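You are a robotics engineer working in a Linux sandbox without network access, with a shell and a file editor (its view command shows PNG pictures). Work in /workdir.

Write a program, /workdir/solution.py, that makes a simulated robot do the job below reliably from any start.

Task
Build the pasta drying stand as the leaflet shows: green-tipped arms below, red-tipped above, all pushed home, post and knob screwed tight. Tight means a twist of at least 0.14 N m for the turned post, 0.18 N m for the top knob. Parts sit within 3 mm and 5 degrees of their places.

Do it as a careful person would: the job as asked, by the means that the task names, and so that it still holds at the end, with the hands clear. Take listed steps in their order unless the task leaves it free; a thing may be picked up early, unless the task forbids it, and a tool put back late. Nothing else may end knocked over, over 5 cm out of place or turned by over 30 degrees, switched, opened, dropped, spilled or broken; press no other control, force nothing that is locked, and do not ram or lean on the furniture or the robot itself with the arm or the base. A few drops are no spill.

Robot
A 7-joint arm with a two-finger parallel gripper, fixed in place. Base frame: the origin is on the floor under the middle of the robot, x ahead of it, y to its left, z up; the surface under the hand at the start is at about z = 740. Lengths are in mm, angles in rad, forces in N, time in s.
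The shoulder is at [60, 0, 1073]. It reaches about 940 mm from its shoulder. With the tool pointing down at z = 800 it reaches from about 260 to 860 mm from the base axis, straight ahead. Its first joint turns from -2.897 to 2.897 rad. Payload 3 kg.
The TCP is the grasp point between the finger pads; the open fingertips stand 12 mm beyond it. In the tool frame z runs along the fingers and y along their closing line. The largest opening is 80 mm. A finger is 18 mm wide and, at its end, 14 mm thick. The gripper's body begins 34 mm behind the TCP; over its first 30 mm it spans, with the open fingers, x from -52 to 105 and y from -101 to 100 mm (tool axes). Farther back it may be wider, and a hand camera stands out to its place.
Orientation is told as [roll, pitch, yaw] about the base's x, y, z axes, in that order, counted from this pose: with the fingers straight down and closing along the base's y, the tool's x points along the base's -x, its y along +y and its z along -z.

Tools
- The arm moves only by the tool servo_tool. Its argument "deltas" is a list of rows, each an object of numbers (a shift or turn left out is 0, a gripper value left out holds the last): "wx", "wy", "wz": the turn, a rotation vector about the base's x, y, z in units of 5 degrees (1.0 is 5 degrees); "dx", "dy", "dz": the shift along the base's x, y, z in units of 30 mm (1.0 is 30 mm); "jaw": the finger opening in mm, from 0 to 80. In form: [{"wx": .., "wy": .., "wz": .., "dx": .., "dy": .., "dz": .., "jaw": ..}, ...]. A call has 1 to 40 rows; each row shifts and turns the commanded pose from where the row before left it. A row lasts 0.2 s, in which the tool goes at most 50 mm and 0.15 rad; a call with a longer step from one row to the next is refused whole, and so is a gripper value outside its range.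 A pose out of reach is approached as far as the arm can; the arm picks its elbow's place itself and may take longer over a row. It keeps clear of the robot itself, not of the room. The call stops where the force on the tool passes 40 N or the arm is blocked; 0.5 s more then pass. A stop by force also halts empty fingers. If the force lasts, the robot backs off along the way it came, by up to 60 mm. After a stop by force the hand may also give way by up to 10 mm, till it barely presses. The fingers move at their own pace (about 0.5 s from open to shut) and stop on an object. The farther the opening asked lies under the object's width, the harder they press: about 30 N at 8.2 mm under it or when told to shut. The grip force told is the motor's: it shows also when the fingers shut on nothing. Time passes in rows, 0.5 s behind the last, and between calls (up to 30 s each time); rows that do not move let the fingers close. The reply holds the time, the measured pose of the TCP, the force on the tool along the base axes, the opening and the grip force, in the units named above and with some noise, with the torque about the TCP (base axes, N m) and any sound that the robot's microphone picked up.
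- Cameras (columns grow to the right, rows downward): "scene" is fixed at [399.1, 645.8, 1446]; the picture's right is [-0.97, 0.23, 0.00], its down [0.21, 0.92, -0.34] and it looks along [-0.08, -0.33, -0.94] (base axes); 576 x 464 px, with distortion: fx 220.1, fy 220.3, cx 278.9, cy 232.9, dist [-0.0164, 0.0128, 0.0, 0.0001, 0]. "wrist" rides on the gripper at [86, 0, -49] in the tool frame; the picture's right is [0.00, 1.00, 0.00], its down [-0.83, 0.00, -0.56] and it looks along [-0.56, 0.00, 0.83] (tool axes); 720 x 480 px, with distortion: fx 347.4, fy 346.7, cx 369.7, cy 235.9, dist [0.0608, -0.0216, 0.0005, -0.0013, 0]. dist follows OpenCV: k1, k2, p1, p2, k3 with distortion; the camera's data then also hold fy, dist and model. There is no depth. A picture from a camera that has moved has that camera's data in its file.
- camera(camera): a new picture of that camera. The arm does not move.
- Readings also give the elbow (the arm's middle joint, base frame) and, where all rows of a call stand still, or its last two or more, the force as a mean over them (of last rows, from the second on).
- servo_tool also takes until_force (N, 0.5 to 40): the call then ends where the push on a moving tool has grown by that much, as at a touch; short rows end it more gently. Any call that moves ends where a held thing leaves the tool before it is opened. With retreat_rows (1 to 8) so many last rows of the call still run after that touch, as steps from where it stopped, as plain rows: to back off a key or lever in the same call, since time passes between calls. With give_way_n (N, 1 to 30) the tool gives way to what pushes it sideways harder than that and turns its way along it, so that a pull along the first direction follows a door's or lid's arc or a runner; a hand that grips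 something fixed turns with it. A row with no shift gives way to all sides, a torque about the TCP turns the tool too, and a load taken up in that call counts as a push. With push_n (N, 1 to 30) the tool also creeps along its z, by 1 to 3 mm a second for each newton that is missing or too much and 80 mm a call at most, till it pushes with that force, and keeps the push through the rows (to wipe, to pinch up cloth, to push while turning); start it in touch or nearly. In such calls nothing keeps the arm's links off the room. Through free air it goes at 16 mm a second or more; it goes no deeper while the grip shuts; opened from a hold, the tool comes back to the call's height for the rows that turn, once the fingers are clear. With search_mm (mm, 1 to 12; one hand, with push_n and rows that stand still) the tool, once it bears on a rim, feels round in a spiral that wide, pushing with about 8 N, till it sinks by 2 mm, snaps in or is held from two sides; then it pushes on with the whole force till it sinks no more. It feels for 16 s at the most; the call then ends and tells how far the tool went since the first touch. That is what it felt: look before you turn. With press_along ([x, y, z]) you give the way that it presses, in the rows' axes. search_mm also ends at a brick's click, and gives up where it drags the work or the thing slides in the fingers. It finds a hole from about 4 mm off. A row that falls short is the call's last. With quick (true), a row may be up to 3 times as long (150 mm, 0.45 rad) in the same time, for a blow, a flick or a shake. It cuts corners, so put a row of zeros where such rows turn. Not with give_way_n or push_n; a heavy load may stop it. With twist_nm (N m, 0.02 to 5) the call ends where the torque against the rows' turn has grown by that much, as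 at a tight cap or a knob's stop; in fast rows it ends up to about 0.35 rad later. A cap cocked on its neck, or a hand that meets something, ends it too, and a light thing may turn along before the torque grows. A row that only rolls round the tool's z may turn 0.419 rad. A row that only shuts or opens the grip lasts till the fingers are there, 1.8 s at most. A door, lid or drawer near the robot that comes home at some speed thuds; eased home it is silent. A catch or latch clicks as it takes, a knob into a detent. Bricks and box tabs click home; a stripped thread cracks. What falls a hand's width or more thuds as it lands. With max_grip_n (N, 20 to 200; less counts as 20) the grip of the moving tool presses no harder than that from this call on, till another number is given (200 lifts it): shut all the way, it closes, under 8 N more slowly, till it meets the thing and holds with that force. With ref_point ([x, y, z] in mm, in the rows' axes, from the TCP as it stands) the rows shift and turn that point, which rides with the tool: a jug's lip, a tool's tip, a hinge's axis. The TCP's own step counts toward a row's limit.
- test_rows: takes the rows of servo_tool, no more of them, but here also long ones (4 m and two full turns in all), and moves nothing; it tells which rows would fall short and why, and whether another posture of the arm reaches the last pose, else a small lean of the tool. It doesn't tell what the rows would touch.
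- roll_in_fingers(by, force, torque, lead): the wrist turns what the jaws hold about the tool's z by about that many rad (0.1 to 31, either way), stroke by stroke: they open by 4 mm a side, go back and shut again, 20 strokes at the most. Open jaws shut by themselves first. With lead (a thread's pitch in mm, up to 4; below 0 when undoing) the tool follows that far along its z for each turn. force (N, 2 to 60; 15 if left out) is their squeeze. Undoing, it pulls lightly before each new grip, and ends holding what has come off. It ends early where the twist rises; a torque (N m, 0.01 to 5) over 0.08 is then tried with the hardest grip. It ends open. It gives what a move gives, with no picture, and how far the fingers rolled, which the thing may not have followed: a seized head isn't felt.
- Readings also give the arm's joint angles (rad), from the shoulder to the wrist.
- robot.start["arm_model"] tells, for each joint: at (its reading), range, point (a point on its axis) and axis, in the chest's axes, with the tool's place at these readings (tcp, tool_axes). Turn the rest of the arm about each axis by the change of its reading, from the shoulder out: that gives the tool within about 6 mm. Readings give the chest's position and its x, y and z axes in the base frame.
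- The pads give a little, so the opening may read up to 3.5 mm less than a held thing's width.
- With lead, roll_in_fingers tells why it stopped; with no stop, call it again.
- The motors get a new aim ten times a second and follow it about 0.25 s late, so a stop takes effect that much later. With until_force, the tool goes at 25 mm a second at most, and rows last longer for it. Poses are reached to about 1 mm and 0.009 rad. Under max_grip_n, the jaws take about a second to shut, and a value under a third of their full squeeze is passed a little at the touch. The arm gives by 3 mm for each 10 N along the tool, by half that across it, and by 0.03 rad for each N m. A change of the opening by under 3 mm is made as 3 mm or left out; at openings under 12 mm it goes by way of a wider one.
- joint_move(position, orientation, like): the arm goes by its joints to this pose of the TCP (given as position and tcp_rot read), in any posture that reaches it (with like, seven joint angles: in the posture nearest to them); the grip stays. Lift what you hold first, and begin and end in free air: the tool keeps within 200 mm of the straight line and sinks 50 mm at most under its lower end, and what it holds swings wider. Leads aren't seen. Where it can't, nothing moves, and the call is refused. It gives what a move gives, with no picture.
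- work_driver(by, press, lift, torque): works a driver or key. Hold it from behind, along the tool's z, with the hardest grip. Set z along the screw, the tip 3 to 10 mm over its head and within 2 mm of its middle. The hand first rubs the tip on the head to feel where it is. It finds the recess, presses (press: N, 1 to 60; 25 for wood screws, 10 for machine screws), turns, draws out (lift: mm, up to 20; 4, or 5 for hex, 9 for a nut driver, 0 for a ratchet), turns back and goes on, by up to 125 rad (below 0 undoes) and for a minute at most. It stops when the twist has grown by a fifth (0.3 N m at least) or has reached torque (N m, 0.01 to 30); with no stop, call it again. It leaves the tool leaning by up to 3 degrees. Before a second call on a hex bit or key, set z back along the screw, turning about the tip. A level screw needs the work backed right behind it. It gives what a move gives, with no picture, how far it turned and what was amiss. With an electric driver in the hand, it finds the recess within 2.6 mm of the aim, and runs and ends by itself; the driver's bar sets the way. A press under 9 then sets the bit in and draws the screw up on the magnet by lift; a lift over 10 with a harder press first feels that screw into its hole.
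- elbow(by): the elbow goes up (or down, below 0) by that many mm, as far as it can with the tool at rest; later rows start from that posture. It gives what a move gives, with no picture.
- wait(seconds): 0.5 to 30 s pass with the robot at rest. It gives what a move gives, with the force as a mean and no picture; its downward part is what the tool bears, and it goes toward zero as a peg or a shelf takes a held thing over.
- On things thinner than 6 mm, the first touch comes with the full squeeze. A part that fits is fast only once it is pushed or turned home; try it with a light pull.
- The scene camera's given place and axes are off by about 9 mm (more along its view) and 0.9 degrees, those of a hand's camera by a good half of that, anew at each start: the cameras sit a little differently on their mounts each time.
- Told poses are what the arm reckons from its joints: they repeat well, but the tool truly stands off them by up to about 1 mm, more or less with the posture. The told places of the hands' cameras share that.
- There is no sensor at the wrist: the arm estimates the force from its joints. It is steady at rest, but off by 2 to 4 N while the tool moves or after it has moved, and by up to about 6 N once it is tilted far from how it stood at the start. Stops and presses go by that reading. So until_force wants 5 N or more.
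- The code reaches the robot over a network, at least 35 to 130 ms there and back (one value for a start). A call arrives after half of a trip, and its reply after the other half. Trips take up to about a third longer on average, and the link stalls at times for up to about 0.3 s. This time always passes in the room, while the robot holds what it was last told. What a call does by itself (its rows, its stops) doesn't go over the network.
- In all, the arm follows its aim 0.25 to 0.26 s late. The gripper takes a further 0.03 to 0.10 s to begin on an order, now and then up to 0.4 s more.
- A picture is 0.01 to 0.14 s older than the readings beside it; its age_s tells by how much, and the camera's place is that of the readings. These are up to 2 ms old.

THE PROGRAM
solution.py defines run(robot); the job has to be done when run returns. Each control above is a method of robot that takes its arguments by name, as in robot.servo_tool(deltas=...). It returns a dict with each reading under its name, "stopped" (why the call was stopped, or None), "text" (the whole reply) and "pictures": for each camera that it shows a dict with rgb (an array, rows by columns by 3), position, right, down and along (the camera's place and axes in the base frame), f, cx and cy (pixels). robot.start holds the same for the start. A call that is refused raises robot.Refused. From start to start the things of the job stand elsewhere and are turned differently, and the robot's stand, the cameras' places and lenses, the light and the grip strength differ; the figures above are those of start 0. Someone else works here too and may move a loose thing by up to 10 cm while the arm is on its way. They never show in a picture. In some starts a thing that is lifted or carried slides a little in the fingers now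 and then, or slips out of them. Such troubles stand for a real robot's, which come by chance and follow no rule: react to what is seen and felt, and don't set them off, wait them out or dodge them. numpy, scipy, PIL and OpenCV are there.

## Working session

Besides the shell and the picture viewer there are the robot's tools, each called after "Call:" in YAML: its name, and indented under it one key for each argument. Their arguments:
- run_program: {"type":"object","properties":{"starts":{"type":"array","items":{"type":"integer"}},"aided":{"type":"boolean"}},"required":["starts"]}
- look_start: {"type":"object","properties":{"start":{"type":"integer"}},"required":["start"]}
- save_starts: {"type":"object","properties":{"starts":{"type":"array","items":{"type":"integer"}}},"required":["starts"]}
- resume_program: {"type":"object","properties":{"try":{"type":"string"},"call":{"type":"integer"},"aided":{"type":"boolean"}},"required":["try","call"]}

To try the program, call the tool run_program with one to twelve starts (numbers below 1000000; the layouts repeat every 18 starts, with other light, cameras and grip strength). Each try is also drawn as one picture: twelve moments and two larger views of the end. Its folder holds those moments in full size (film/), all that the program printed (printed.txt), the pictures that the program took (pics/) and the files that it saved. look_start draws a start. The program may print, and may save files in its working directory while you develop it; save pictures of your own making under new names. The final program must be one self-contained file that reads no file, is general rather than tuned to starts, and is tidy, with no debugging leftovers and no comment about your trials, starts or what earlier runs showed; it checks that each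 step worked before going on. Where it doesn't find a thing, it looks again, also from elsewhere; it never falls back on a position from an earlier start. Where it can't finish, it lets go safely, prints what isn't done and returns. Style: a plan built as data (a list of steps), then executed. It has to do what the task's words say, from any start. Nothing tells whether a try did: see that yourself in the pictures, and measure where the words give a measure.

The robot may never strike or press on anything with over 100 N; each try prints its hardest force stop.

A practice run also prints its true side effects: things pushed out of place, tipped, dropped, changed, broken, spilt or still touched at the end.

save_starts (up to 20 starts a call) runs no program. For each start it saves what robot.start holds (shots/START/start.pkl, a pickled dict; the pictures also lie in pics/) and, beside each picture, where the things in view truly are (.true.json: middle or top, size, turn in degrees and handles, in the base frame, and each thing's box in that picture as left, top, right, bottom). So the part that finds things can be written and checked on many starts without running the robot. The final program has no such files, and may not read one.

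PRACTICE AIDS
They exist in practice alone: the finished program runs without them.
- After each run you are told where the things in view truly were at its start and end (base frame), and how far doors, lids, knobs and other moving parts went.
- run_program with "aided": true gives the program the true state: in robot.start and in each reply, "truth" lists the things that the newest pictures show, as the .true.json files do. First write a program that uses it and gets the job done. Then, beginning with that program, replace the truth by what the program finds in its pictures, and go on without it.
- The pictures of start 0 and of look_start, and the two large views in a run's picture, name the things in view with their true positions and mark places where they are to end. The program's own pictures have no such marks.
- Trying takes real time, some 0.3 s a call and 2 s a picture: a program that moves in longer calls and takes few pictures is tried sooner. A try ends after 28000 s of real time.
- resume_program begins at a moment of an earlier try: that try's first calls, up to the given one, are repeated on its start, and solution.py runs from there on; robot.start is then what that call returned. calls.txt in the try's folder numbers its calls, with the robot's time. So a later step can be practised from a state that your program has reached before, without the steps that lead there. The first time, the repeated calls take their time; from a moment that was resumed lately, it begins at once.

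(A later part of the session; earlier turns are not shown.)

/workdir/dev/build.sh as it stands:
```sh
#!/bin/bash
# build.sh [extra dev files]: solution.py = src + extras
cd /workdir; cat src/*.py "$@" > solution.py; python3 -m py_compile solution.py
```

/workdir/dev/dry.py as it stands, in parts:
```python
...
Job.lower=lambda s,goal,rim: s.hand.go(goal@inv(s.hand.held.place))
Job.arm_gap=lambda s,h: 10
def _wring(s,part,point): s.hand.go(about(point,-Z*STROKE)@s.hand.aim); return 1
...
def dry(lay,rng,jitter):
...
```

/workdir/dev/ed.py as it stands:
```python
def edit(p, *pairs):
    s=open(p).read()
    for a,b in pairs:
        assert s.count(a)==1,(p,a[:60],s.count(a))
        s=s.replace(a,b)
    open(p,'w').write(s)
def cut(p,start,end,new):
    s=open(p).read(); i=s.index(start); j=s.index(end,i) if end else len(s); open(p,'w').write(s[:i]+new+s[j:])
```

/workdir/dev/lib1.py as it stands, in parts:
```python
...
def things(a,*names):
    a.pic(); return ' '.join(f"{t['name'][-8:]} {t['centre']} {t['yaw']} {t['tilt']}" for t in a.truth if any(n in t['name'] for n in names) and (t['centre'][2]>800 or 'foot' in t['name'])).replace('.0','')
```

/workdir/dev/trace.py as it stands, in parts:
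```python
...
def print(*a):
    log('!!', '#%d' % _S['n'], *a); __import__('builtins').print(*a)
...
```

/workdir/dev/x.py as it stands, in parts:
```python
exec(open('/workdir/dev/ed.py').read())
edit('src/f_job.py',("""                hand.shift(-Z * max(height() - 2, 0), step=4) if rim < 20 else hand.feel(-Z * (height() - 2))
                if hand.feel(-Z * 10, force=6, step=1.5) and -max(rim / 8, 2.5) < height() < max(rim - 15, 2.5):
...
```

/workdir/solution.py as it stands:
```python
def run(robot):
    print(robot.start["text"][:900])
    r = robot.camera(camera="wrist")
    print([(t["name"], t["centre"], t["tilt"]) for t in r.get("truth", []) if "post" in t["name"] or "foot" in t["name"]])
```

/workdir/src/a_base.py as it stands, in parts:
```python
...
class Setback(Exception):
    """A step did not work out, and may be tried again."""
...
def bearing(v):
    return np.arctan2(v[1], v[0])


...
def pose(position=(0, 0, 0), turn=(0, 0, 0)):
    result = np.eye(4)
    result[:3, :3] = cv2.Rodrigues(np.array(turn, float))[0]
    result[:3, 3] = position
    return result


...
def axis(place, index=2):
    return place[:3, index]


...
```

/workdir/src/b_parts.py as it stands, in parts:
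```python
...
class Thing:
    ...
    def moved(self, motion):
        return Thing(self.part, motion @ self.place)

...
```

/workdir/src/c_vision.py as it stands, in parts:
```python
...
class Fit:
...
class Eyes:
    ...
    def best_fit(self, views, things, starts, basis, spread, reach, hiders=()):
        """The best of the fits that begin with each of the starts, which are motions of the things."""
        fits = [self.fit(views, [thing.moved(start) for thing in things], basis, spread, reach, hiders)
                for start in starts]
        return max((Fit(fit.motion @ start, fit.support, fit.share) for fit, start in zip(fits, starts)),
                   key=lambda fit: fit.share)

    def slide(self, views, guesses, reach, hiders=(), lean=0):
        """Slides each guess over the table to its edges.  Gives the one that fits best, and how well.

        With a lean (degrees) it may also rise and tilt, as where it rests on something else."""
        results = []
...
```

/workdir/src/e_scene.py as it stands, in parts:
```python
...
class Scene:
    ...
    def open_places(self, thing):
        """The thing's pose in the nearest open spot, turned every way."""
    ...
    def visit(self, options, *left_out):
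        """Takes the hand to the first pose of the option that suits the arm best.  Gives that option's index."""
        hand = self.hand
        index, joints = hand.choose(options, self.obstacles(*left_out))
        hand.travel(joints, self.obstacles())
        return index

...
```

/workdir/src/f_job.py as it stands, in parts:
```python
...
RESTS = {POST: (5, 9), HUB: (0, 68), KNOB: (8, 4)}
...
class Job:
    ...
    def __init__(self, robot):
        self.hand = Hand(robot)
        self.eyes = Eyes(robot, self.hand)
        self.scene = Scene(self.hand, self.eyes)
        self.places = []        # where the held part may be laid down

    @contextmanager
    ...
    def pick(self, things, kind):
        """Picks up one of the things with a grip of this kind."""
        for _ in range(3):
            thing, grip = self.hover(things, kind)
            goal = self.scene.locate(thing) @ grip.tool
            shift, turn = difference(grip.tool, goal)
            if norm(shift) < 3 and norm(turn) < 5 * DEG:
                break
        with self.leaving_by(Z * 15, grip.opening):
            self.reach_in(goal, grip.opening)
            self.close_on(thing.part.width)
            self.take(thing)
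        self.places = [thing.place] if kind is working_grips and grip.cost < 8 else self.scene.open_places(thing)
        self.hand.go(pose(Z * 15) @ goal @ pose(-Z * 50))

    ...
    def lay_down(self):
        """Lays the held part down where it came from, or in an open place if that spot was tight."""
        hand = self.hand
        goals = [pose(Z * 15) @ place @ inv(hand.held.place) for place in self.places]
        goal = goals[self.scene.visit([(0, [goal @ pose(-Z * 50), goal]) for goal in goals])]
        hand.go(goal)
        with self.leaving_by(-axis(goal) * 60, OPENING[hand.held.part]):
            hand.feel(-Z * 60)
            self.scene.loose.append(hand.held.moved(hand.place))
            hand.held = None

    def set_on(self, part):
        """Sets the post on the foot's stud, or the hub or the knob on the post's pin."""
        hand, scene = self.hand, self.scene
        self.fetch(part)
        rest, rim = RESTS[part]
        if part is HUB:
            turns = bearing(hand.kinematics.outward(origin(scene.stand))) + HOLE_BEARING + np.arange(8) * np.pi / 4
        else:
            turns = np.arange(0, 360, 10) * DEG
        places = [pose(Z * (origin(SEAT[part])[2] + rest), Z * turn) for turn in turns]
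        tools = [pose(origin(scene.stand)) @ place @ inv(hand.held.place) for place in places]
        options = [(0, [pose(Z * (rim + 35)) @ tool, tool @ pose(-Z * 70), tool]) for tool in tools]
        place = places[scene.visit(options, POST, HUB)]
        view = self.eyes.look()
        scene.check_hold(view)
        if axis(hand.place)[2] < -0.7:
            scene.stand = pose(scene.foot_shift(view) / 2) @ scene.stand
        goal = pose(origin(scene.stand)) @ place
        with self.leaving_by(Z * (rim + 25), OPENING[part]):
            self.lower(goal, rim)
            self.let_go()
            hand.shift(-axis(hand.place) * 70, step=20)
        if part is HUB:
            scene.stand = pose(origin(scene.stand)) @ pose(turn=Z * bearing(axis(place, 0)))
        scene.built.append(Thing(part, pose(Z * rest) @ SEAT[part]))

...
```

```bash
cd /workdir && python3 - <<'EOF'
exec(open('dev/ed.py').read())
edit('src/c_vision.py',
 ('''        """The best of the fits that begin with each of the starts, which are motions of the things."""
        fits = [self.fit(views, [thing.moved(start) for thing in things], basis, spread, reach, hiders)
                for start in starts]
        return max((Fit(fit.motion @ start, fit.support, fit.share) for fit, start in zip(fits, starts)),
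                   key=lambda fit: fit.share)
''', '''        """The best of the fits that begin with each of the starts, which are motions of the things.

        One that shows much less outline than the first counts for less: a scrap may lie on edges by chance."""
        fits = [self.fit(views, [thing.moved(start) for thing in things], basis, spread, reach, hiders)
                for start in starts]
        for fit, start in zip(fits, starts):
            fit.motion = fit.motion @ start
            fit.share *= min(fit.size / (0.75 * fits[0].size + 1), 1)
        return max(fits, key=lambda fit: fit.share)
'''))
edit('src/f_job.py',
 ('''        self.places = []        # where the held part may be laid down
''', '''        self.places = []        # where the held part may be laid down, each with a cost
        self.tried = {part: [] for part in RESTS}       # the lines along which the fingers lay to set each part on
'''),
 ('''        self.places = [thing.place] if kind is working_grips and grip.cost < 8 else self.scene.open_places(thing)
''', '''        self.places = [(30, place) for place in self.scene.open_places(thing)]
        if kind is working_grips and grip.cost < 8:
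            self.places.append((0, thing.place))
'''),
 ('''        """Lays the held part down where it came from, or in an open place if that spot was tight."""
        hand = self.hand
        goals = [pose(Z * 15) @ place @ inv(hand.held.place) for place in self.places]
        goal = goals[self.scene.visit([(0, [goal @ pose(-Z * 50), goal]) for goal in goals])]
''', '''        """Lays the held part down where it came from, or in an open place if that spot is tight."""
        hand = self.hand
        goals = [(cost, pose(Z * 15) @ place @ inv(hand.held.place)) for cost, place in self.places]
        _, goal = goals[self.scene.visit([(cost, [goal @ pose(-Z * 50), goal]) for cost, goal in goals])]
'''),
 ('''        options = [(0, [pose(Z * (rim + 35)) @ tool, tool @ pose(-Z * 70), tool]) for tool in tools]
        place = places[scene.visit(options, POST, HUB)]
''', '''        options = [(3 * sum(axis(tool, 1) @ line > 0.95 for line in self.tried[part]),
                    [pose(Z * (rim + 35)) @ tool, tool @ pose(-Z * 70), tool]) for tool in tools]
        place = places[scene.visit(options, POST, HUB)]
        self.tried[part].append(axis(hand.place, 1))
'''),
 ('''        """Sets the post on the foot's stud, or the hub or the knob on the post's pin."""
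''', '''        """Sets the post on the foot's stud, or the hub or the knob on the post's pin; each time from a new side."""
'''))
EOF
CLEAR=0.9 python3 dev/hold.py 067_start441 29 42 51 | tail -4; grep -n "places" dev/*.py | head; dev/build.sh; awk 'length>120' solution.py; (python3 dev/dry.py 0 0 1 2 3 4 5 6 7 8 > /tmp/d0.txt 2>&1 &  python3 dev/dry.py 0 9 10 11 12 13 14 15 16 17 > /tmp/d1.txt 2>&1; wait); cat /tmp/d0.txt /tmp/d1.txt
```

```text
   fit spread (6, 0.7, 3, 0, 4, 0.5) n 1 shift [0.29 0.33 0.75] turn [-0.    0.14 -0.13] share 0.75 {'steel': np.float64(0.95), 'wood': np.float64(0.58)}
   fit spread (6, 0.7, 3, 0, 0, 0.5) n 48 shift [0.29 0.29 0.7 ] turn [-0.   -0.   -0.08] share 0.76 {'steel': np.float64(0.97), 'wood': np.float64(0.59)}
   fit spread (6, 0.7, 3, 0, 4, 0.5) n 48 shift [0.31 0.3  0.68] turn [-0.01 -0.01 -0.09] share 0.76 {'steel': np.float64(0.97), 'wood': np.float64(0.59)}
51 (array([0.32, 0.48, 0.64]), array([ 0. , -0. , -0.1]))
dev/measure.py:1:# measure.py RUN START x y hubyaw : places of the arms at the end, from the run's last pictures
Traceback (most recent call last):
  File "/workdir/dev/dry.py", line 85, in <module>
    for lay in [int(a) for a in sys.argv[2:]] or range(18): dry(lay,np.random.default_rng(seed*100+lay),seed)
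                                                            ~~~^^^^^^^^^^^^^^^^^^^^^^^^^^^^^^^^^^^^^^^^^^^^^^
  File "/workdir/dev/dry.py", line 78, in dry
    step.action(job,*step.arguments); break
    ~~~~~~~~~~~^^^^^^^^^^^^^^^^^^^^^
  File "src", line 1433, in mount
  File "src", line 1388, in set_on
  File "src", line 1424, in let_go
  File "src", line 1166, in clings
AttributeError: 'NoneType' object has no attribute 'tool'
Traceback (most recent call last):
  File "/workdir/dev/dry.py", line 85, in <module>
    for lay in [int(a) for a in sys.argv[2:]] or range(18): dry(lay,np.random.default_rng(seed*100+lay),seed)
                                                            ~~~^^^^^^^^^^^^^^^^^^^^^^^^^^^^^^^^^^^^^^^^^^^^^^
  File "/workdir/dev/dry.py", line 78, in dry
    step.action(job,*step.arguments); break
    ~~~~~~~~~~~^^^^^^^^^^^^^^^^^^^^^
  File "src", line 1433, in mount
  File "src", line 1388, in set_on
  File "src", line 1424, in let_go
  File "src", line 1166, in clings
AttributeError: 'NoneType' object has no attribute 'tool'
```

```bash
cd /workdir && sed -n 1,50p dev/dry.py | cut -c1-220; sed -i 's/^Job.arm_gap=lambda s,h: 10/Job.arm_gap=lambda s,h: 10\nScene.clings=lambda s,t: False/' dev/dry.py; (python3 dev/dry.py 0 0 1 2 3 4 5 6 7 8 > /tmp/d0.txt 2>&1 &  python3 dev/dry.py 0 9 10 11 12 13 14 15 16 17 > /tmp/d1.txt 2>&1; wait); cat /tmp/d0.txt /tmp/d1.txt
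```

```text
"""kinematic dry run: python dev/dry.py seed layouts..."""
exec(open('/workdir/dev/vw.py').read())
import json, time, types, traceback
class Fake:
    class Refused(Exception): pass
    def __init__(s,lay):
        s.start=dict(pickle.load(open(f'/workdir/shots/{lay}/start.pkl','rb')),stopped=None); s.k=Kinematics(s.start); s.q=np.array(s.start['joint angles']); s.gap=80; s.notes=[]; s.n=0
        s.T=s.k.forward(s.q[None])[0][0]
    def reply(s):
        s.n+=1
        with warnings.catch_warnings():
            warnings.simplefilter('ignore'); r=Rotation.from_matrix(s.T[:3,:3]@HAND_DOWN).as_euler('xyz')
        return {'position':origin(s.T).copy(),'tcp_rot':r,'joint angles':s.q,'wrist_force':[0,0,0],'ft_torque':[0,0,0],'finger_gap':s.gap,'stopped':None,'text':''}
    def servo_tool(s,deltas,**k):
        bad=0
        for d in deltas:
            s.T=pose(np.array([d['dx'],d['dy'],d['dz']])*30)@about(origin(s.T),np.array([d['wx'],d['wy'],d['wz']])*5*DEG)@s.T
            q,ok=s.k.solve([s.T],s.q[None],0.02); s.q=q[0]; bad+=not ok[0]
            if 'jaw' in d: s.gap=d['jaw']
        if bad: s.notes.append('short@%s:%s'%(s.step[:22],traceback.extract_stack()[-4].name))
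        return s.reply()
    def joint_move(s,position,orientation,like): s.q=np.array(like); s.T=s.k.forward(s.q[None])[0][0]; return s.reply()
def state_of(lay):
    for f in sorted(glob.glob('/workdir/runs/*/states.pkl'),reverse=True):
        if int(f.split('start')[1].split('/')[0])%18==lay:
            d=pickle.load(open(f,'rb')).get("stand the post on the foot's stud")
            if d and len(d[1]['loose'])==11: return d[1]
Eyes.look=lambda s: None
Hand.check_hold=lambda s: None
Hand.roll=lambda s,**k:(40,'x')
def _feel(s,by,**k):
    if by[2]==-60 and s.held:
        b=part_balls(s.held.moved(s.aim)); by=-Z*min((b[:,2]-(b[:,3] if s.held.moved(s.aim).lying else 0)).min()-TABLE_Z,60)
    s.shift(by); return False
Hand.feel=_feel
Scene.foot_shift=lambda s,v,limit=0: np.zeros(3)
Scene.check_hold=lambda s,v: 0
Scene.locate=lambda s,t: np.eye(4)
Scene.seen_hold=lambda s,v,l=0: s.hand.held.place
Scene.fit_stand=lambda s,v,r: None
def _inspect(s,reach=0): [s.look_at(apply(s.stand,Z*FOOT_TOP),yaw,310,110 if s.hand.held else 0) for yaw in (-80,0,80)]
Scene.inspect=_inspect; Scene.confirm_top=lambda s:(s.inspect(),0)[1]
Eyes.fit=lambda s,*a,**k: Fit(np.eye(4),{'a':1},1)
def _close(s,w,squeeze=0): s.hand.set_jaw(w)
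Job.close_on=_close
Job.lower=lambda s,goal,rim: s.hand.go(goal@inv(s.hand.held.place))
Job.arm_gap=lambda s,h: 10
def _wring(s,part,point): s.hand.go(about(point,-Z*STROKE)@s.hand.aim); return 1
Job.wring=_wring
_gauge=Job.gauge
0 11s moved 22 reach 568 
1 10s moved 30 reach 567 
2 11s moved 177 reach 600 
3 11s moved 0 reach 580 
4 13s moved 60 reach 533 
5 12s moved 0 reach 579 
6 12s moved 64 reach 577 
7 12s moved 100 reach 531 
8 12s moved 22 reach 531 
9 10s moved 0 reach 530 
10 11s moved 91 reach 531 
11 11s moved 0 reach 520 
12 12s moved 161 reach 531 
13 12s moved 82 reach 589 
14 13s moved 151 reach 534 
15 12s moved 108 reach 596 
16 13s moved 120 reach 530 
17 13s moved 89 reach 532 
```

```bash
cd /workdir && cat > /tmp/t_lay.py <<'EOF'
__name__ = 'm'; exec(open('/workdir/dev/dry.py').read())
fetch = Job.fetch; out = []
def f(s, part):
    if s.hand.held: return
    fetch(s, part)
    if part not in done:
        done.add(part); home = Thing(part, s.places[-1][1]); blocker = []
        if BLOCK: blocker = [Thing(HUB, pose(home.middle + Z * 30))]; s.scene.leaflet += blocker
        s.lay_down(); out.append('%s %.0f' % (part.name[:3], norm((s.scene.loose[-1].middle - home.middle)[:2])))
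        for b in blocker: s.scene.leaflet.remove(b)
        fetch(s, part)
Job.fetch = f
lower = Job.lower
def lo(s, goal, rim):
    p = s.hand.held.part; out.append('%s@%.0f' % (p.name[:3], bearing(axis(s.hand.place, 1)) / DEG))
    if len(s.tried[p]) < 3: raise Setback('x')
    lower(s, goal, rim)
Job.lower = lo
for BLOCK in (0, 1):
    for lay in (2, 9, 13):
        done = set(); out.clear(); dry(lay, None, 0); print('   ', out)
EOF
python3 /tmp/t_lay.py 2>&1 | cut -c1-330; dev/build.sh; cp solution.py bak/solution_071.py; cp -r src bak/src_071
```

```text
2 21s moved 177 reach 600 stand the post on the foot: x (mount>set_on); slide the hub onto the pin: x (mount>set_on); set the knob on the pin: x (mount>set_on); push red-tipped arm 4 home: the hand cannot get at a red-tipped arm (add_arms>insert>f>fetch>pick)
    ['pos 0', 'pos@-110', 'pos@-90', 'pos@50', 'hub 0', 'hub@-133', 'hub@-88', 'hub@-178', 'kno 0', 'kno@-130', 'kno@-110', 'kno@-150', 'gre 0', 'red 0']
9 19s moved 0 reach 530 stand the post on the foot: x (mount>set_on); slide the hub onto the pin: x (mount>set_on); set the knob on the pin: x (mount>set_on); push red-tipped arm 4 home: the hand cannot get at a red-tipped arm (add_arms>insert>f>fetch>pick)
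    ['pos 0', 'pos@-150', 'pos@-130', 'pos@-110', 'hub 0', 'hub@-124', 'hub@-79', 'hub@-169', 'kno 0', 'kno@-105', 'kno@-125', 'kno@-145', 'gre 0', 'red 0']
13 21s moved 82 reach 589 stand the post on the foot: x (mount>set_on); slide the hub onto the pin: x (mount>set_on); set the knob on the pin: x (mount>set_on); push red-tipped arm 4 home: the hand cannot get at a red-tipped arm (add_arms>insert>f>fetch>pick)
    ['pos 0', 'pos@70', 'pos@-130', 'pos@-110', 'hub 0', 'hub@-120', 'hub@-75', 'hub@-165', 'kno 0', 'kno@-115', 'kno@-95', 'kno@-135', 'gre 0', 'red 0']
2 17s moved 177 reach 600 stand the post on the foot: x (mount>set_on); slide the hub onto the pin: x (mount>set_on); set the knob on the pin: x (mount>set_on)
    ['pos 156', 'pos@-110', 'pos@-90', 'pos@50', 'hub 255', 'hub@-133', 'hub@-88', 'hub@-178', 'kno 146', 'kno@-160', 'kno@-130', 'kno@-110', 'gre 198', 'red 241']
9 15s moved 0 reach 530 stand the post on the foot: x (mount>set_on); slide the hub onto the pin: x (mount>set_on); set the knob on the pin: x (mount>set_on)
    ['pos 654', 'pos@-120', 'pos@-140', 'pos@-100', 'hub 161', 'hub@-124', 'hub@-79', 'hub@-169', 'kno 82', 'kno@-135', 'kno@-115', 'kno@-95', 'gre 206', 'red 243']
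13 16s moved 82 reach 589 stand the post on the foot: x (mount>set_on); slide the hub onto the pin: x (mount>set_on); set the knob on the pin: x (mount>set_on)
    ['pos 189', 'pos@-90', 'pos@-130', 'pos@-110', 'hub 326', 'hub@-120', 'hub@-75', 'hub@-165', 'kno 228', 'kno@-115', 'kno@-95', 'kno@-135', 'gre 184', 'red 241']
```

Call:
run_program:
  starts: [443,444,445,446,447,459]

```text
start 443: the program ran to its end; ended at 1139 s after 582 calls; force stops 0; side effects: none; picture: runs/071_start443/film.png
truly, at the start (base frame, mm): marble foot middle [264.0, 479.0, 758.0], turned -133.0 degrees; arm hub middle [371.0, 398.0, 768.0], turned 41.0 degrees; long green-tipped arm middle [86.0, 783.0, 764.0], turned -45.0 degrees; long green-tipped arm middle [116.0, 754.0, 764.0], turned -45.0 degrees; long green-tipped arm middle [146.0, 724.0, 764.0], turned -45.0 degrees; long green-tipped arm middle [175.0, 694.0, 764.0], turned -45.0 degrees; short red-tipped arm middle [553.0, 317.0, 764.0], turned -45.0 degrees; short red-tipped arm middle [583.0, 287.0, 764.0], turned -45.0 degrees; short red-tipped arm middle [612.0, 257.0, 764.0], turned -45.0 degrees; short red-tipped arm middle [642.0, 228.0, 764.0], turned -45.0 degrees; turned post middle [187.0, 632.0, 758.0], turned -161.0 degrees; top knob middle [514.0, 430.0, 757.0], turned -161.0 degrees
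truly, at the end (base frame, mm): marble foot middle [264.0, 480.0, 758.0], turned -134.0 degrees; arm hub middle [263.0, 480.0, 935.0], turned 62.0 degrees; long green-tipped arm middle [182.0, 524.0, 921.0], turned 61.0 degrees; long green-tipped arm middle [308.0, 561.0, 921.0], turned -29.0 degrees; long green-tipped arm middle [220.0, 398.0, 921.0], turned 152.0 degrees; long green-tipped arm middle [345.0, 436.0, 921.0], turned -118.0 degrees; short red-tipped arm middle [242.0, 549.0, 943.0], turned 17.0 degrees; short red-tipped arm middle [194.0, 459.0, 943.0], turned 106.0 degrees; short red-tipped arm middle [333.0, 501.0, 943.0], turned -73.0 degrees; short red-tipped arm middle [284.0, 410.0, 943.0], turned -164.0 degrees; turned post middle [264.0, 480.0, 869.0], turned -21.0 degrees; top knob middle [264.0, 480.0, 980.0], turned -165.0 degrees
The stand is built.

start 444: the program ran to its end; ended at 1212 s after 634 calls; force stops 0; side effects: none; picture: runs/071_start444/film.png
truly, at the start (base frame, mm): marble foot middle [275.0, 316.0, 758.0], turned 118.0 degrees; arm hub middle [535.0, 494.0, 768.0], turned 31.0 degrees; long green-tipped arm middle [51.0, 748.0, 764.0], turned -45.0 degrees; long green-tipped arm middle [81.0, 718.0, 764.0], turned -45.0 degrees; long green-tipped arm middle [110.0, 689.0, 764.0], turned -45.0 degrees; long green-tipped arm middle [140.0, 659.0, 764.0], turned -45.0 degrees; short red-tipped arm middle [518.0, 281.0, 764.0], turned -45.0 degrees; short red-tipped arm middle [547.0, 252.0, 764.0], turned -45.0 degrees; short red-tipped arm middle [577.0, 222.0, 764.0], turned -45.0 degrees; short red-tipped arm middle [607.0, 192.0, 764.0], turned -45.0 degrees; turned post middle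 [95.0, 452.0, 758.0], turned 147.0 degrees; top knob middle [467.0, 361.0, 757.0], turned 38.0 degrees
truly, at the end (base frame, mm): marble foot middle [293.0, 476.0, 758.0], turned 123.0 degrees; arm hub middle [293.0, 476.0, 935.0], turned 61.0 degrees; long green-tipped arm middle [212.0, 521.0, 921.0], turned 61.0 degrees; long green-tipped arm middle [338.0, 557.0, 921.0], turned -29.0 degrees; long green-tipped arm middle [248.0, 396.0, 921.0], turned 151.0 degrees; long green-tipped arm middle [374.0, 431.0, 921.0], turned -119.0 degrees; short red-tipped arm middle [273.0, 546.0, 943.0], turned 16.0 degrees; short red-tipped arm middle [223.0, 457.0, 943.0], turned 106.0 degrees; short red-tipped arm middle [363.0, 495.0, 943.0], turned -75.0 degrees; short red-tipped arm middle [313.0, 406.0, 943.0], turned -164.0 degrees; turned post middle [293.0, 476.0, 869.0], turned -169.0 degrees; top knob middle [293.0, 476.0, 980.0], turned 34.0 degrees
Setback in 'stand the post on the foot's stud': the fingers closed to 0 mm on a thing 28 mm wide
The stand is built.

start 445: the program ran to its end; ended at 1289 s after 641 calls; force stops 0; side effects: none; picture: runs/071_start445/film.png
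truly, at the start (base frame, mm): marble foot middle [320.0, 542.0, 758.0], turned -48.0 degrees; arm hub middle [235.0, 315.0, 768.0], turned 150.0 degrees; long green-tipped arm middle [-20.0, 819.0, 764.0], turned -45.0 degrees; long green-tipped arm middle [10.0, 789.0, 764.0], turned -45.0 degrees; long green-tipped arm middle [39.0, 759.0, 764.0], turned -45.0 degrees; long green-tipped arm middle [69.0, 730.0, 764.0], turned -45.0 degrees; short red-tipped arm middle [447.0, 352.0, 764.0], turned -45.0 degrees; short red-tipped arm middle [477.0, 323.0, 764.0], turned -45.0 degrees; short red-tipped arm middle [506.0, 293.0, 764.0], turned -45.0 degrees; short red-tipped arm middle [536.0, 263.0, 764.0], turned -45.0 degrees; turned post middle [140.0, 692.0, 758.0], turned -122.0 degrees; top knob middle [259.0, 677.0, 757.0], turned 106.0 degrees; leaflet middle [518.0, 718.0, 873.0], turned -50.0 degrees
truly, at the end (base frame, mm): marble foot middle [240.0, 560.0, 758.0], turned -40.0 degrees; arm hub middle [240.0, 559.0, 935.0], turned 114.0 degrees; long green-tipped arm middle [202.0, 644.0, 921.0], turned 24.0 degrees; long green-tipped arm middle [156.0, 521.0, 919.0], turned 115.0 degrees; long green-tipped arm middle [325.0, 598.0, 918.0], turned -66.0 degrees; long green-tipped arm middle [278.0, 475.0, 921.0], turned -156.0 degrees; short red-tipped arm middle [171.0, 584.0, 943.0], turned 71.0 degrees; short red-tipped arm middle [264.0, 628.0, 943.0], turned -19.0 degrees; short red-tipped arm middle [215.0, 491.0, 943.0], turned 160.0 degrees; short red-tipped arm middle [308.0, 533.0, 943.0], turned -111.0 degrees; turned post middle [240.0, 560.0, 869.0], turned -11.0 degrees; top knob middle [240.0, 560.0, 980.0], turned 113.0 degrees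; leaflet middle [518.0, 718.0, 873.0], turned -50.0 degrees
Setback in 'slide the hub onto the pin': the hub slipped out of the fingers
The stand is built.

start 446: the program ran to its end; ended at 1198 s after 591 calls; force stops 0; side effects: none; picture: runs/071_start446/film.png
truly, at the start (base frame, mm): marble foot middle [270.0, 331.0, 758.0], turned -144.0 degrees; arm hub middle [513.0, 407.0, 768.0], turned 26.0 degrees; long green-tipped arm middle [51.0, 748.0, 764.0], turned -45.0 degrees; long green-tipped arm middle [81.0, 718.0, 764.0], turned -45.0 degrees; long green-tipped arm middle [110.0, 689.0, 764.0], turned -45.0 degrees; long green-tipped arm middle [140.0, 659.0, 764.0], turned -45.0 degrees; short red-tipped arm middle [518.0, 281.0, 764.0], turned -45.0 degrees; short red-tipped arm middle [547.0, 252.0, 764.0], turned -45.0 degrees; short red-tipped arm middle [577.0, 222.0, 764.0], turned -45.0 degrees; short red-tipped arm middle [607.0, 192.0, 764.0], turned -45.0 degrees; turned post middle [436.0, 530.0, 758.0], turned -1.0 degrees; top knob middle [282.0, 601.0, 757.0], turned -110.0 degrees; leaflet middle [607.0, 672.0, 873.0], turned -42.0 degrees
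truly, at the end (base frame, mm): marble foot middle [302.0, 475.0, 758.0], turned -142.0 degrees; arm hub middle [302.0, 475.0, 935.0], turned 60.0 degrees; long green-tipped arm middle [221.0, 522.0, 922.0], turned 60.0 degrees; long green-tipped arm middle [348.0, 555.0, 921.0], turned -30.0 degrees; long green-tipped arm middle [255.0, 395.0, 921.0], turned 149.0 degrees; long green-tipped arm middle [382.0, 429.0, 921.0], turned -120.0 degrees; short red-tipped arm middle [283.0, 545.0, 943.0], turned 15.0 degrees; short red-tipped arm middle [232.0, 457.0, 943.0], turned 105.0 degrees; short red-tipped arm middle [372.0, 494.0, 943.0], turned -76.0 degrees; short red-tipped arm middle [321.0, 405.0, 943.0], turned -165.0 degrees; turned post middle [302.0, 475.0, 869.0], turned 77.0 degrees; top knob middle [302.0, 475.0, 980.0], turned -125.0 degrees
The stand is built.

start 447: the program ran to its end; ended at 1256 s after 637 calls; force stops 0; side effects: none; picture: runs/071_start447/film.png
truly, at the start (base frame, mm): marble foot middle [350.0, 525.0, 758.0], turned -115.0 degrees; arm hub middle [642.0, 180.0, 768.0], turned 5.0 degrees; long green-tipped arm middle [-20.0, 819.0, 764.0], turned -45.0 degrees; long green-tipped arm middle [10.0, 789.0, 764.0], turned -45.0 degrees; long green-tipped arm middle [40.0, 759.0, 764.0], turned -45.0 degrees; long green-tipped arm middle [69.0, 730.0, 764.0], turned -45.0 degrees; short red-tipped arm middle [447.0, 352.0, 764.0], turned -45.0 degrees; short red-tipped arm middle [477.0, 322.0, 764.0], turned -45.0 degrees; short red-tipped arm middle [506.0, 293.0, 764.0], turned -45.0 degrees; short red-tipped arm middle [536.0, 263.0, 764.0], turned -45.0 degrees; turned post middle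 [95.0, 545.0, 758.0], turned 56.0 degrees; top knob middle [493.0, 469.0, 757.0], turned 127.0 degrees
truly, at the end (base frame, mm): marble foot middle [250.0, 567.0, 758.0], turned -110.0 degrees; arm hub middle [250.0, 567.0, 935.0], turned 68.0 degrees; long green-tipped arm middle [165.0, 603.0, 921.0], turned 67.0 degrees; long green-tipped arm middle [286.0, 653.0, 920.0], turned -23.0 degrees; long green-tipped arm middle [216.0, 482.0, 921.0], turned 158.0 degrees; long green-tipped arm middle [336.0, 532.0, 919.0], turned -112.0 degrees; short red-tipped arm middle [223.0, 635.0, 943.0], turned 22.0 degrees; short red-tipped arm middle [184.0, 539.0, 943.0], turned 113.0 degrees; short red-tipped arm middle [318.0, 595.0, 943.0], turned -68.0 degrees; short red-tipped arm middle [280.0, 501.0, 943.0], turned -156.0 degrees; turned post middle [250.0, 567.0, 869.0], turned 175.0 degrees; top knob middle [250.0, 567.0, 980.0], turned 121.0 degrees
The stand is built.

start 459: the program ran to its end; ended at 1171 s after 611 calls; force stops 0; side effects: none; picture: runs/071_start459/film.png
truly, at the start (base frame, mm): marble foot middle [325.0, 458.0, 758.0], turned 136.0 degrees; arm hub middle [578.0, 556.0, 768.0], turned -74.0 degrees; long green-tipped arm middle [157.0, 783.0, 764.0], turned -45.0 degrees; long green-tipped arm middle [187.0, 754.0, 764.0], turned -45.0 degrees; long green-tipped arm middle [216.0, 724.0, 764.0], turned -45.0 degrees; long green-tipped arm middle [246.0, 694.0, 764.0], turned -45.0 degrees; short red-tipped arm middle [624.0, 317.0, 764.0], turned -45.0 degrees; short red-tipped arm middle [653.0, 287.0, 764.0], turned -45.0 degrees; short red-tipped arm middle [683.0, 257.0, 764.0], turned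 -45.0 degrees; short red-tipped arm middle [713.0, 228.0, 764.0], turned -45.0 degrees; turned post middle [437.0, 635.0, 758.0], turned -10.0 degrees; top knob middle [514.0, 312.0, 757.0], turned -138.0 degrees
truly, at the end (base frame, mm): marble foot middle [324.0, 459.0, 758.0], turned 135.0 degrees; arm hub middle [324.0, 459.0, 935.0], turned -80.0 degrees; long green-tipped arm middle [309.0, 550.0, 921.0], turned 9.0 degrees; long green-tipped arm middle [232.0, 444.0, 921.0], turned 99.0 degrees; long green-tipped arm middle [415.0, 473.0, 921.0], turned -81.0 degrees; long green-tipped arm middle [338.0, 367.0, 921.0], turned -171.0 degrees; short red-tipped arm middle [264.0, 500.0, 943.0], turned 56.0 degrees; short red-tipped arm middle [282.0, 399.0, 943.0], turned 145.0 degrees; short red-tipped arm middle [366.0, 518.0, 944.0], turned -36.0 degrees; short red-tipped arm middle [383.0, 416.0, 943.0], turned -126.0 degrees; turned post middle [324.0, 459.0, 869.0], turned 104.0 degrees; top knob middle [324.0, 459.0, 980.0], turned -129.0 degrees
The stand is built.
```

```bash
cd /workdir && cmp solution.py bak/solution_071.py && echo same
```

```text
same
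```

Call:
run_program:
  starts: [448,449,450,451,452,453]

```text
start 448: the program ran to its end; ended at 1271 s after 644 calls; force stops 0; side effects: none; picture: runs/072_start448/film.png
truly, at the start (base frame, mm): marble foot middle [466.0, 109.0, 758.0], turned -151.0 degrees; arm hub middle [626.0, -54.0, 768.0], turned 170.0 degrees; long green-tipped arm middle [565.0, 543.0, 764.0], turned -90.0 degrees; long green-tipped arm middle [565.0, 501.0, 764.0], turned -90.0 degrees; long green-tipped arm middle [565.0, 459.0, 764.0], turned -90.0 degrees; long green-tipped arm middle [565.0, 417.0, 764.0], turned -90.0 degrees; short red-tipped arm middle [565.0, -117.0, 764.0], turned -90.0 degrees; short red-tipped arm middle [565.0, -159.0, 764.0], turned -90.0 degrees; short red-tipped arm middle [565.0, -201.0, 764.0], turned -90.0 degrees; short red-tipped arm middle [565.0, -243.0, 764.0], turned -90.0 degrees; turned post middle [629.0, 56.0, 758.0], turned -135.0 degrees; top knob middle [606.0, 324.0, 757.0], turned 43.0 degrees
truly, at the end (base frame, mm): marble foot middle [568.0, 178.0, 758.0], turned -146.0 degrees; arm hub middle [568.0, 178.0, 935.0], turned 151.0 degrees; long green-tipped arm middle [614.0, 258.0, 921.0], turned -30.0 degrees; long green-tipped arm middle [487.0, 224.0, 921.0], turned 60.0 degrees; long green-tipped arm middle [648.0, 132.0, 921.0], turned -120.0 degrees; long green-tipped arm middle [521.0, 96.0, 921.0], turned 150.0 degrees; short red-tipped arm middle [549.0, 248.0, 943.0], turned 14.0 degrees; short red-tipped arm middle [638.0, 197.0, 943.0], turned -74.0 degrees; short red-tipped arm middle [498.0, 158.0, 943.0], turned 106.0 degrees; short red-tipped arm middle [587.0, 108.0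, 943.0], turned -164.0 degrees; turned post middle [568.0, 178.0, 869.0], turned 94.0 degrees; top knob middle [568.0, 178.0, 980.0], turned 15.0 degrees
Setback in 'slide the hub onto the pin': the fingers closed to 0 mm on a thing 58 mm wide
The stand is built.

start 449: the program ran to its end; ended at 1206 s after 609 calls; force stops 0; side effects: none; picture: runs/072_start449/film.png
truly, at the start (base frame, mm): marble foot middle [288.0, 380.0, 758.0], turned -90.0 degrees; arm hub middle [575.0, 372.0, 768.0], turned -98.0 degrees; long green-tipped arm middle [86.0, 713.0, 764.0], turned -45.0 degrees; long green-tipped arm middle [116.0, 683.0, 764.0], turned -45.0 degrees; long green-tipped arm middle [146.0, 653.0, 764.0], turned -45.0 degrees; long green-tipped arm middle [175.0, 624.0, 764.0], turned -45.0 degrees; short red-tipped arm middle [553.0, 246.0, 764.0], turned -45.0 degrees; short red-tipped arm middle [583.0, 216.0, 764.0], turned -45.0 degrees; short red-tipped arm middle [612.0, 187.0, 764.0], turned -45.0 degrees; short red-tipped arm middle [642.0, 157.0, 764.0], turned -45.0 degrees; turned post middle [-9.0, 748.0, 758.0], turned 76.0 degrees; top knob middle [326.0, 549.0, 757.0], turned -126.0 degrees; leaflet middle [615.0, 645.0, 873.0], turned -53.0 degrees
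truly, at the end (base frame, mm): marble foot middle [323.0, 461.0, 758.0], turned -102.0 degrees; arm hub middle [323.0, 461.0, 935.0], turned -80.0 degrees; long green-tipped arm middle [306.0, 552.0, 921.0], turned 10.0 degrees; long green-tipped arm middle [232.0, 445.0, 921.0], turned 100.0 degrees; long green-tipped arm middle [414.0, 477.0, 921.0], turned -80.0 degrees; long green-tipped arm middle [337.0, 370.0, 921.0], turned -171.0 degrees; short red-tipped arm middle [263.0, 503.0, 943.0], turned 56.0 degrees; short red-tipped arm middle [365.0, 521.0, 943.0], turned -35.0 degrees; short red-tipped arm middle [281.0, 401.0, 943.0], turned 145.0 degrees; short red-tipped arm middle [382.0, 420.0, 943.0], turned -125.0 degrees; turned post middle [323.0, 461.0, 869.0], turned 133.0 degrees; top knob middle [323.0, 461.0, 980.0], turned -130.0 degrees; leaflet middle [615.0, 645.0, 873.0], turned -53.0 degrees
Setback in 'stand the post on the foot's stud': the fingers closed to 9 mm on a thing 28 mm wide
The stand is built.

start 450: the program ran to its end; ended at 1240 s after 630 calls; force stops 0; side effects: none; picture: runs/072_start450/film.png
truly, at the start (base frame, mm): marble foot middle [301.0, 513.0, 758.0], turned -36.0 degrees; arm hub middle [581.0, 514.0, 768.0], turned -119.0 degrees; long green-tipped arm middle [51.0, 819.0, 764.0], turned -45.0 degrees; long green-tipped arm middle [81.0, 789.0, 764.0], turned -45.0 degrees; long green-tipped arm middle [110.0, 759.0, 764.0], turned -45.0 degrees; long green-tipped arm middle [140.0, 730.0, 764.0], turned -45.0 degrees; short red-tipped arm middle [518.0, 352.0, 764.0], turned -45.0 degrees; short red-tipped arm middle [547.0, 322.0, 764.0], turned -45.0 degrees; short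 red-tipped arm middle [577.0, 293.0, 764.0], turned -45.0 degrees; short red-tipped arm middle [607.0, 263.0, 764.0], turned -45.0 degrees; turned post middle [117.0, 581.0, 758.0], turned -155.0 degrees; top knob middle [386.0, 687.0, 757.0], turned 18.0 degrees
truly, at the end (base frame, mm): marble foot middle [279.0, 524.0, 758.0], turned -38.0 degrees; arm hub middle [279.0, 524.0, 935.0], turned -118.0 degrees; long green-tipped arm middle [197.0, 568.0, 921.0], turned 62.0 degrees; long green-tipped arm middle [323.0, 605.0, 921.0], turned -28.0 degrees; long green-tipped arm middle [236.0, 442.0, 920.0], turned 152.0 degrees; long green-tipped arm middle [361.0, 481.0, 921.0], turned -118.0 degrees; short red-tipped arm middle [258.0, 593.0, 943.0], turned 17.0 degrees; short red-tipped arm middle [209.0, 502.0, 943.0], turned 107.0 degrees; short red-tipped arm middle [349.0, 544.0, 943.0], turned 108.0 degrees; short red-tipped arm middle [300.0, 454.0, 943.0], turned -163.0 degrees; turned post middle [279.0, 524.0, 869.0], turned -68.0 degrees; top knob middle [279.0, 524.0, 980.0], turned 8.0 degrees
Setback in 'push red-tipped arm 3 home': the red-tipped arm slipped out of the fingers
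The stand is built.

start 451: the program ran to its end; ended at 1133 s after 580 calls; force stops 0; side effects: none; picture: runs/072_start451/film.png
truly, at the start (base frame, mm): marble foot middle [242.0, 568.0, 758.0], turned 49.0 degrees; arm hub middle [383.0, 446.0, 768.0], turned 24.0 degrees; long green-tipped arm middle [122.0, 819.0, 764.0], turned -45.0 degrees; long green-tipped arm middle [151.0, 789.0, 764.0], turned -45.0 degrees; long green-tipped arm middle [181.0, 759.0, 764.0], turned -45.0 degrees; long green-tipped arm middle [211.0, 730.0, 764.0], turned -45.0 degrees; short red-tipped arm middle [588.0, 352.0, 764.0], turned -45.0 degrees; short red-tipped arm middle [618.0, 322.0, 764.0], turned -45.0 degrees; short red-tipped arm middle [648.0, 293.0, 764.0], turned -45.0 degrees; short red-tipped arm middle [677.0, 263.0, 764.0], turned -45.0 degrees; turned post middle [437.0, 691.0, 758.0], turned -60.0 degrees; top knob middle [412.0, 315.0, 757.0], turned -142.0 degrees
truly, at the end (base frame, mm): marble foot middle [245.0, 547.0, 758.0], turned 38.0 degrees; arm hub middle [245.0, 547.0, 935.0], turned 16.0 degrees; long green-tipped arm middle [219.0, 636.0, 922.0], turned 16.0 degrees; long green-tipped arm middle [156.0, 521.0, 921.0], turned 106.0 degrees; long green-tipped arm middle [334.0, 572.0, 921.0], turned -74.0 degrees; long green-tipped arm middle [271.0, 458.0, 921.0], turned -164.0 degrees; short red-tipped arm middle [181.0, 582.0, 943.0], turned 62.0 degrees; short red-tipped arm middle [280.0, 610.0, 943.0], turned -29.0 degrees; short red-tipped arm middle [210.0, 483.0, 943.0], turned 151.0 degrees; short red-tipped arm middle [309.0, 512.0, 943.0], turned -119.0 degrees; turned post middle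 [245.0, 547.0, 869.0], turned 144.0 degrees; top knob middle [245.0, 547.0, 980.0], turned -140.0 degrees
The stand is built.

start 452: the program ran to its end; ended at 1228 s after 590 calls; force stops 0; side effects: none; picture: runs/072_start452/film.png
truly, at the start (base frame, mm): marble foot middle [470.0, 500.0, 758.0], turned -43.0 degrees; arm hub middle [393.0, 333.0, 768.0], turned 11.0 degrees; long green-tipped arm middle [51.0, 819.0, 764.0], turned -45.0 degrees; long green-tipped arm middle [80.0, 789.0, 764.0], turned -45.0 degrees; long green-tipped arm middle [110.0, 759.0, 764.0], turned -45.0 degrees; long green-tipped arm middle [140.0, 730.0, 764.0], turned -45.0 degrees; short red-tipped arm middle [518.0, 352.0, 764.0], turned -45.0 degrees; short red-tipped arm middle [547.0, 323.0, 764.0], turned -45.0 degrees; short red-tipped arm middle [577.0, 293.0, 764.0], turned -45.0 degrees; short red-tipped arm middle [607.0, 263.0, 764.0], turned -45.0 degrees; turned post middle [280.0, 413.0, 758.0], turned 4.0 degrees; top knob middle [353.0, 601.0, 757.0], turned -153.0 degrees
truly, at the end (base frame, mm): marble foot middle [301.0, 547.0, 758.0], turned -28.0 degrees; arm hub middle [301.0, 547.0, 935.0], turned 16.0 degrees; long green-tipped arm middle [276.0, 636.0, 921.0], turned 16.0 degrees; long green-tipped arm middle [213.0, 521.0, 921.0], turned 107.0 degrees; long green-tipped arm middle [390.0, 575.0, 921.0], turned -73.0 degrees; long green-tipped arm middle [328.0, 458.0, 921.0], turned -164.0 degrees; short red-tipped arm middle [238.0, 582.0, 943.0], turned 61.0 degrees; short red-tipped arm middle [336.0, 611.0, 943.0], turned -28.0 degrees; short red-tipped arm middle [266.0, 484.0, 943.0], turned 151.0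 degrees; short red-tipped arm middle [365.0, 513.0, 943.0], turned -119.0 degrees; turned post middle [301.0, 547.0, 869.0], turned 174.0 degrees; top knob middle [301.0, 547.0, 980.0], turned -161.0 degrees; leaflet middle [563.0, 700.0, 873.0], turned -45.0 degrees
The stand is built.

start 453: the program ran to its end; ended at 1235 s after 640 calls; force stops 0; side effects: none; picture: runs/072_start453/film.png
truly, at the start (base frame, mm): marble foot middle [236.0, 553.0, 758.0], turned -33.0 degrees; arm hub middle [479.0, 428.0, 768.0], turned 169.0 degrees; long green-tipped arm middle [121.0, 819.0, 764.0], turned -45.0 degrees; long green-tipped arm middle [151.0, 789.0, 764.0], turned -45.0 degrees; long green-tipped arm middle [181.0, 759.0, 764.0], turned -45.0 degrees; long green-tipped arm middle [211.0, 730.0, 764.0], turned -45.0 degrees; short red-tipped arm middle [588.0, 352.0, 764.0], turned -45.0 degrees; short red-tipped arm middle [618.0, 323.0, 764.0], turned -45.0 degrees; short red-tipped arm middle [648.0, 293.0, 764.0], turned -45.0 degrees; short red-tipped arm middle [677.0, 263.0, 764.0], turned -45.0 degrees; turned post middle [416.0, 662.0, 758.0], turned -85.0 degrees; top knob middle [364.0, 365.0, 757.0], turned 55.0 degrees
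truly, at the end (base frame, mm): marble foot middle [230.0, 541.0, 758.0], turned -46.0 degrees; arm hub middle [230.0, 540.0, 935.0], turned -157.0 degrees; long green-tipped arm middle [194.0, 627.0, 922.0], turned 23.0 degrees; long green-tipped arm middle [315.0, 577.0, 921.0], turned -67.0 degrees; long green-tipped arm middle [144.0, 505.0, 921.0], turned 113.0 degrees; long green-tipped arm middle [265.0, 455.0, 921.0], turned -157.0 degrees; short red-tipped arm middle [162.0, 568.0, 943.0], turned 68.0 degrees; short red-tipped arm middle [257.0, 608.0, 943.0], turned -22.0 degrees; short red-tipped arm middle [202.0, 473.0, 943.0], turned 158.0 degrees; short red-tipped arm middle [297.0, 513.0, 943.0], turned -112.0 degrees; turned post middle [230.0, 541.0, 869.0], turned 137.0 degrees; top knob middle [230.0, 541.0, 980.0], turned 64.0 degrees
Setback in 'set the knob on the pin': the fingers closed to 0 mm on a thing 32 mm wide
The stand is built.
```

```bash
cd /workdir && (ls runs | grep -E '^07[12]_' | OMP_NUM_THREADS=1 OPENBLAS_NUM_THREADS=1 xargs -P 2 -I{} sh -c 'python3 dev/final.py {} > /tmp/final_{}.txt 2>&1'); for f in /tmp/final_07*.txt; do echo "$(basename $f .txt) $(grep 'multi ' $f || tail -1 $f)"; done
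```

```text
final_071_start443              multi   -0.8  -0.7  -1.1  -1.0  -0.7  -0.6  -0.7  -0.3  q   0.9   0.9   0.9   0.9   0.9   0.9   0.9   0.9 t 2
final_071_start444              multi   -0.9  -0.8  -1.0  -0.7  -0.6  -0.5  -0.8  -0.6  q   0.9   0.9   0.9   1.0   0.9   0.9   0.9   0.9 t 2
final_071_start445              multi   -0.9  -0.8  -0.7  -0.9  -0.2  -0.6  -0.6  -0.7  q   0.9   0.9   0.9   0.9   0.9   0.9   0.9   0.9 t 2
final_071_start446              multi   -0.9  -0.8  -1.0  -0.4  -0.6  -0.7  -0.7  -0.5  q   0.9   0.9   0.9   1.0   0.9   0.9   0.9   0.9 t 2
final_071_start447              multi   -0.9  -0.8  -0.9  -0.9  -0.2  -0.6  -0.2  -0.3  q   0.9   0.9   0.9   0.9   0.9   0.9   0.9   0.9 t 2
final_071_start459              multi   -0.8  -1.2  -0.7  -0.9  -0.4  -0.6  -0.9  -0.7  q   0.9   0.9   0.9   1.0   0.9   0.9   0.9   0.9 t 2
final_072_start448              multi    0.2  -0.6  -1.1  -0.6  -0.6  -0.3  -1.2  -0.6  q   0.9   0.9   0.9   0.9   0.9   0.9   0.9   0.9 t 2
final_072_start449              multi   -0.7  -1.1  -0.8  -0.9  -0.7  -0.3  -0.5  -0.6  q   0.9   0.9   0.9   0.9   0.9   0.9   0.9   0.9 t 2
final_072_start450              multi   -0.8  -0.9  -0.9  -0.8  -0.6  -0.7  -0.5  -0.6  q   1.0   0.9   0.9   0.9   0.9   0.9   0.9   0.9 t 2
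final_072_start451              multi   -0.6  -1.2  -0.7  -1.2  -0.6  -1.1  -0.4  -0.6  q   0.9   0.9   0.9   1.0   0.9   0.9   0.9   0.9 t 2
final_072_start452              multi   -0.4  -1.0  -0.9  -0.8  -0.5  -0.7  -0.7  -0.8  q   0.9   0.9   0.9   0.9   0.9   0.9   0.9   0.9 t 2
final_072_start453              multi   -0.4  -0.6  -0.9  -0.2  -0.5  -1.0  -0.3  -0.3  q   0.9   0.9   0.9   0.9   0.8   0.9   0.9   0.9 t 2
```

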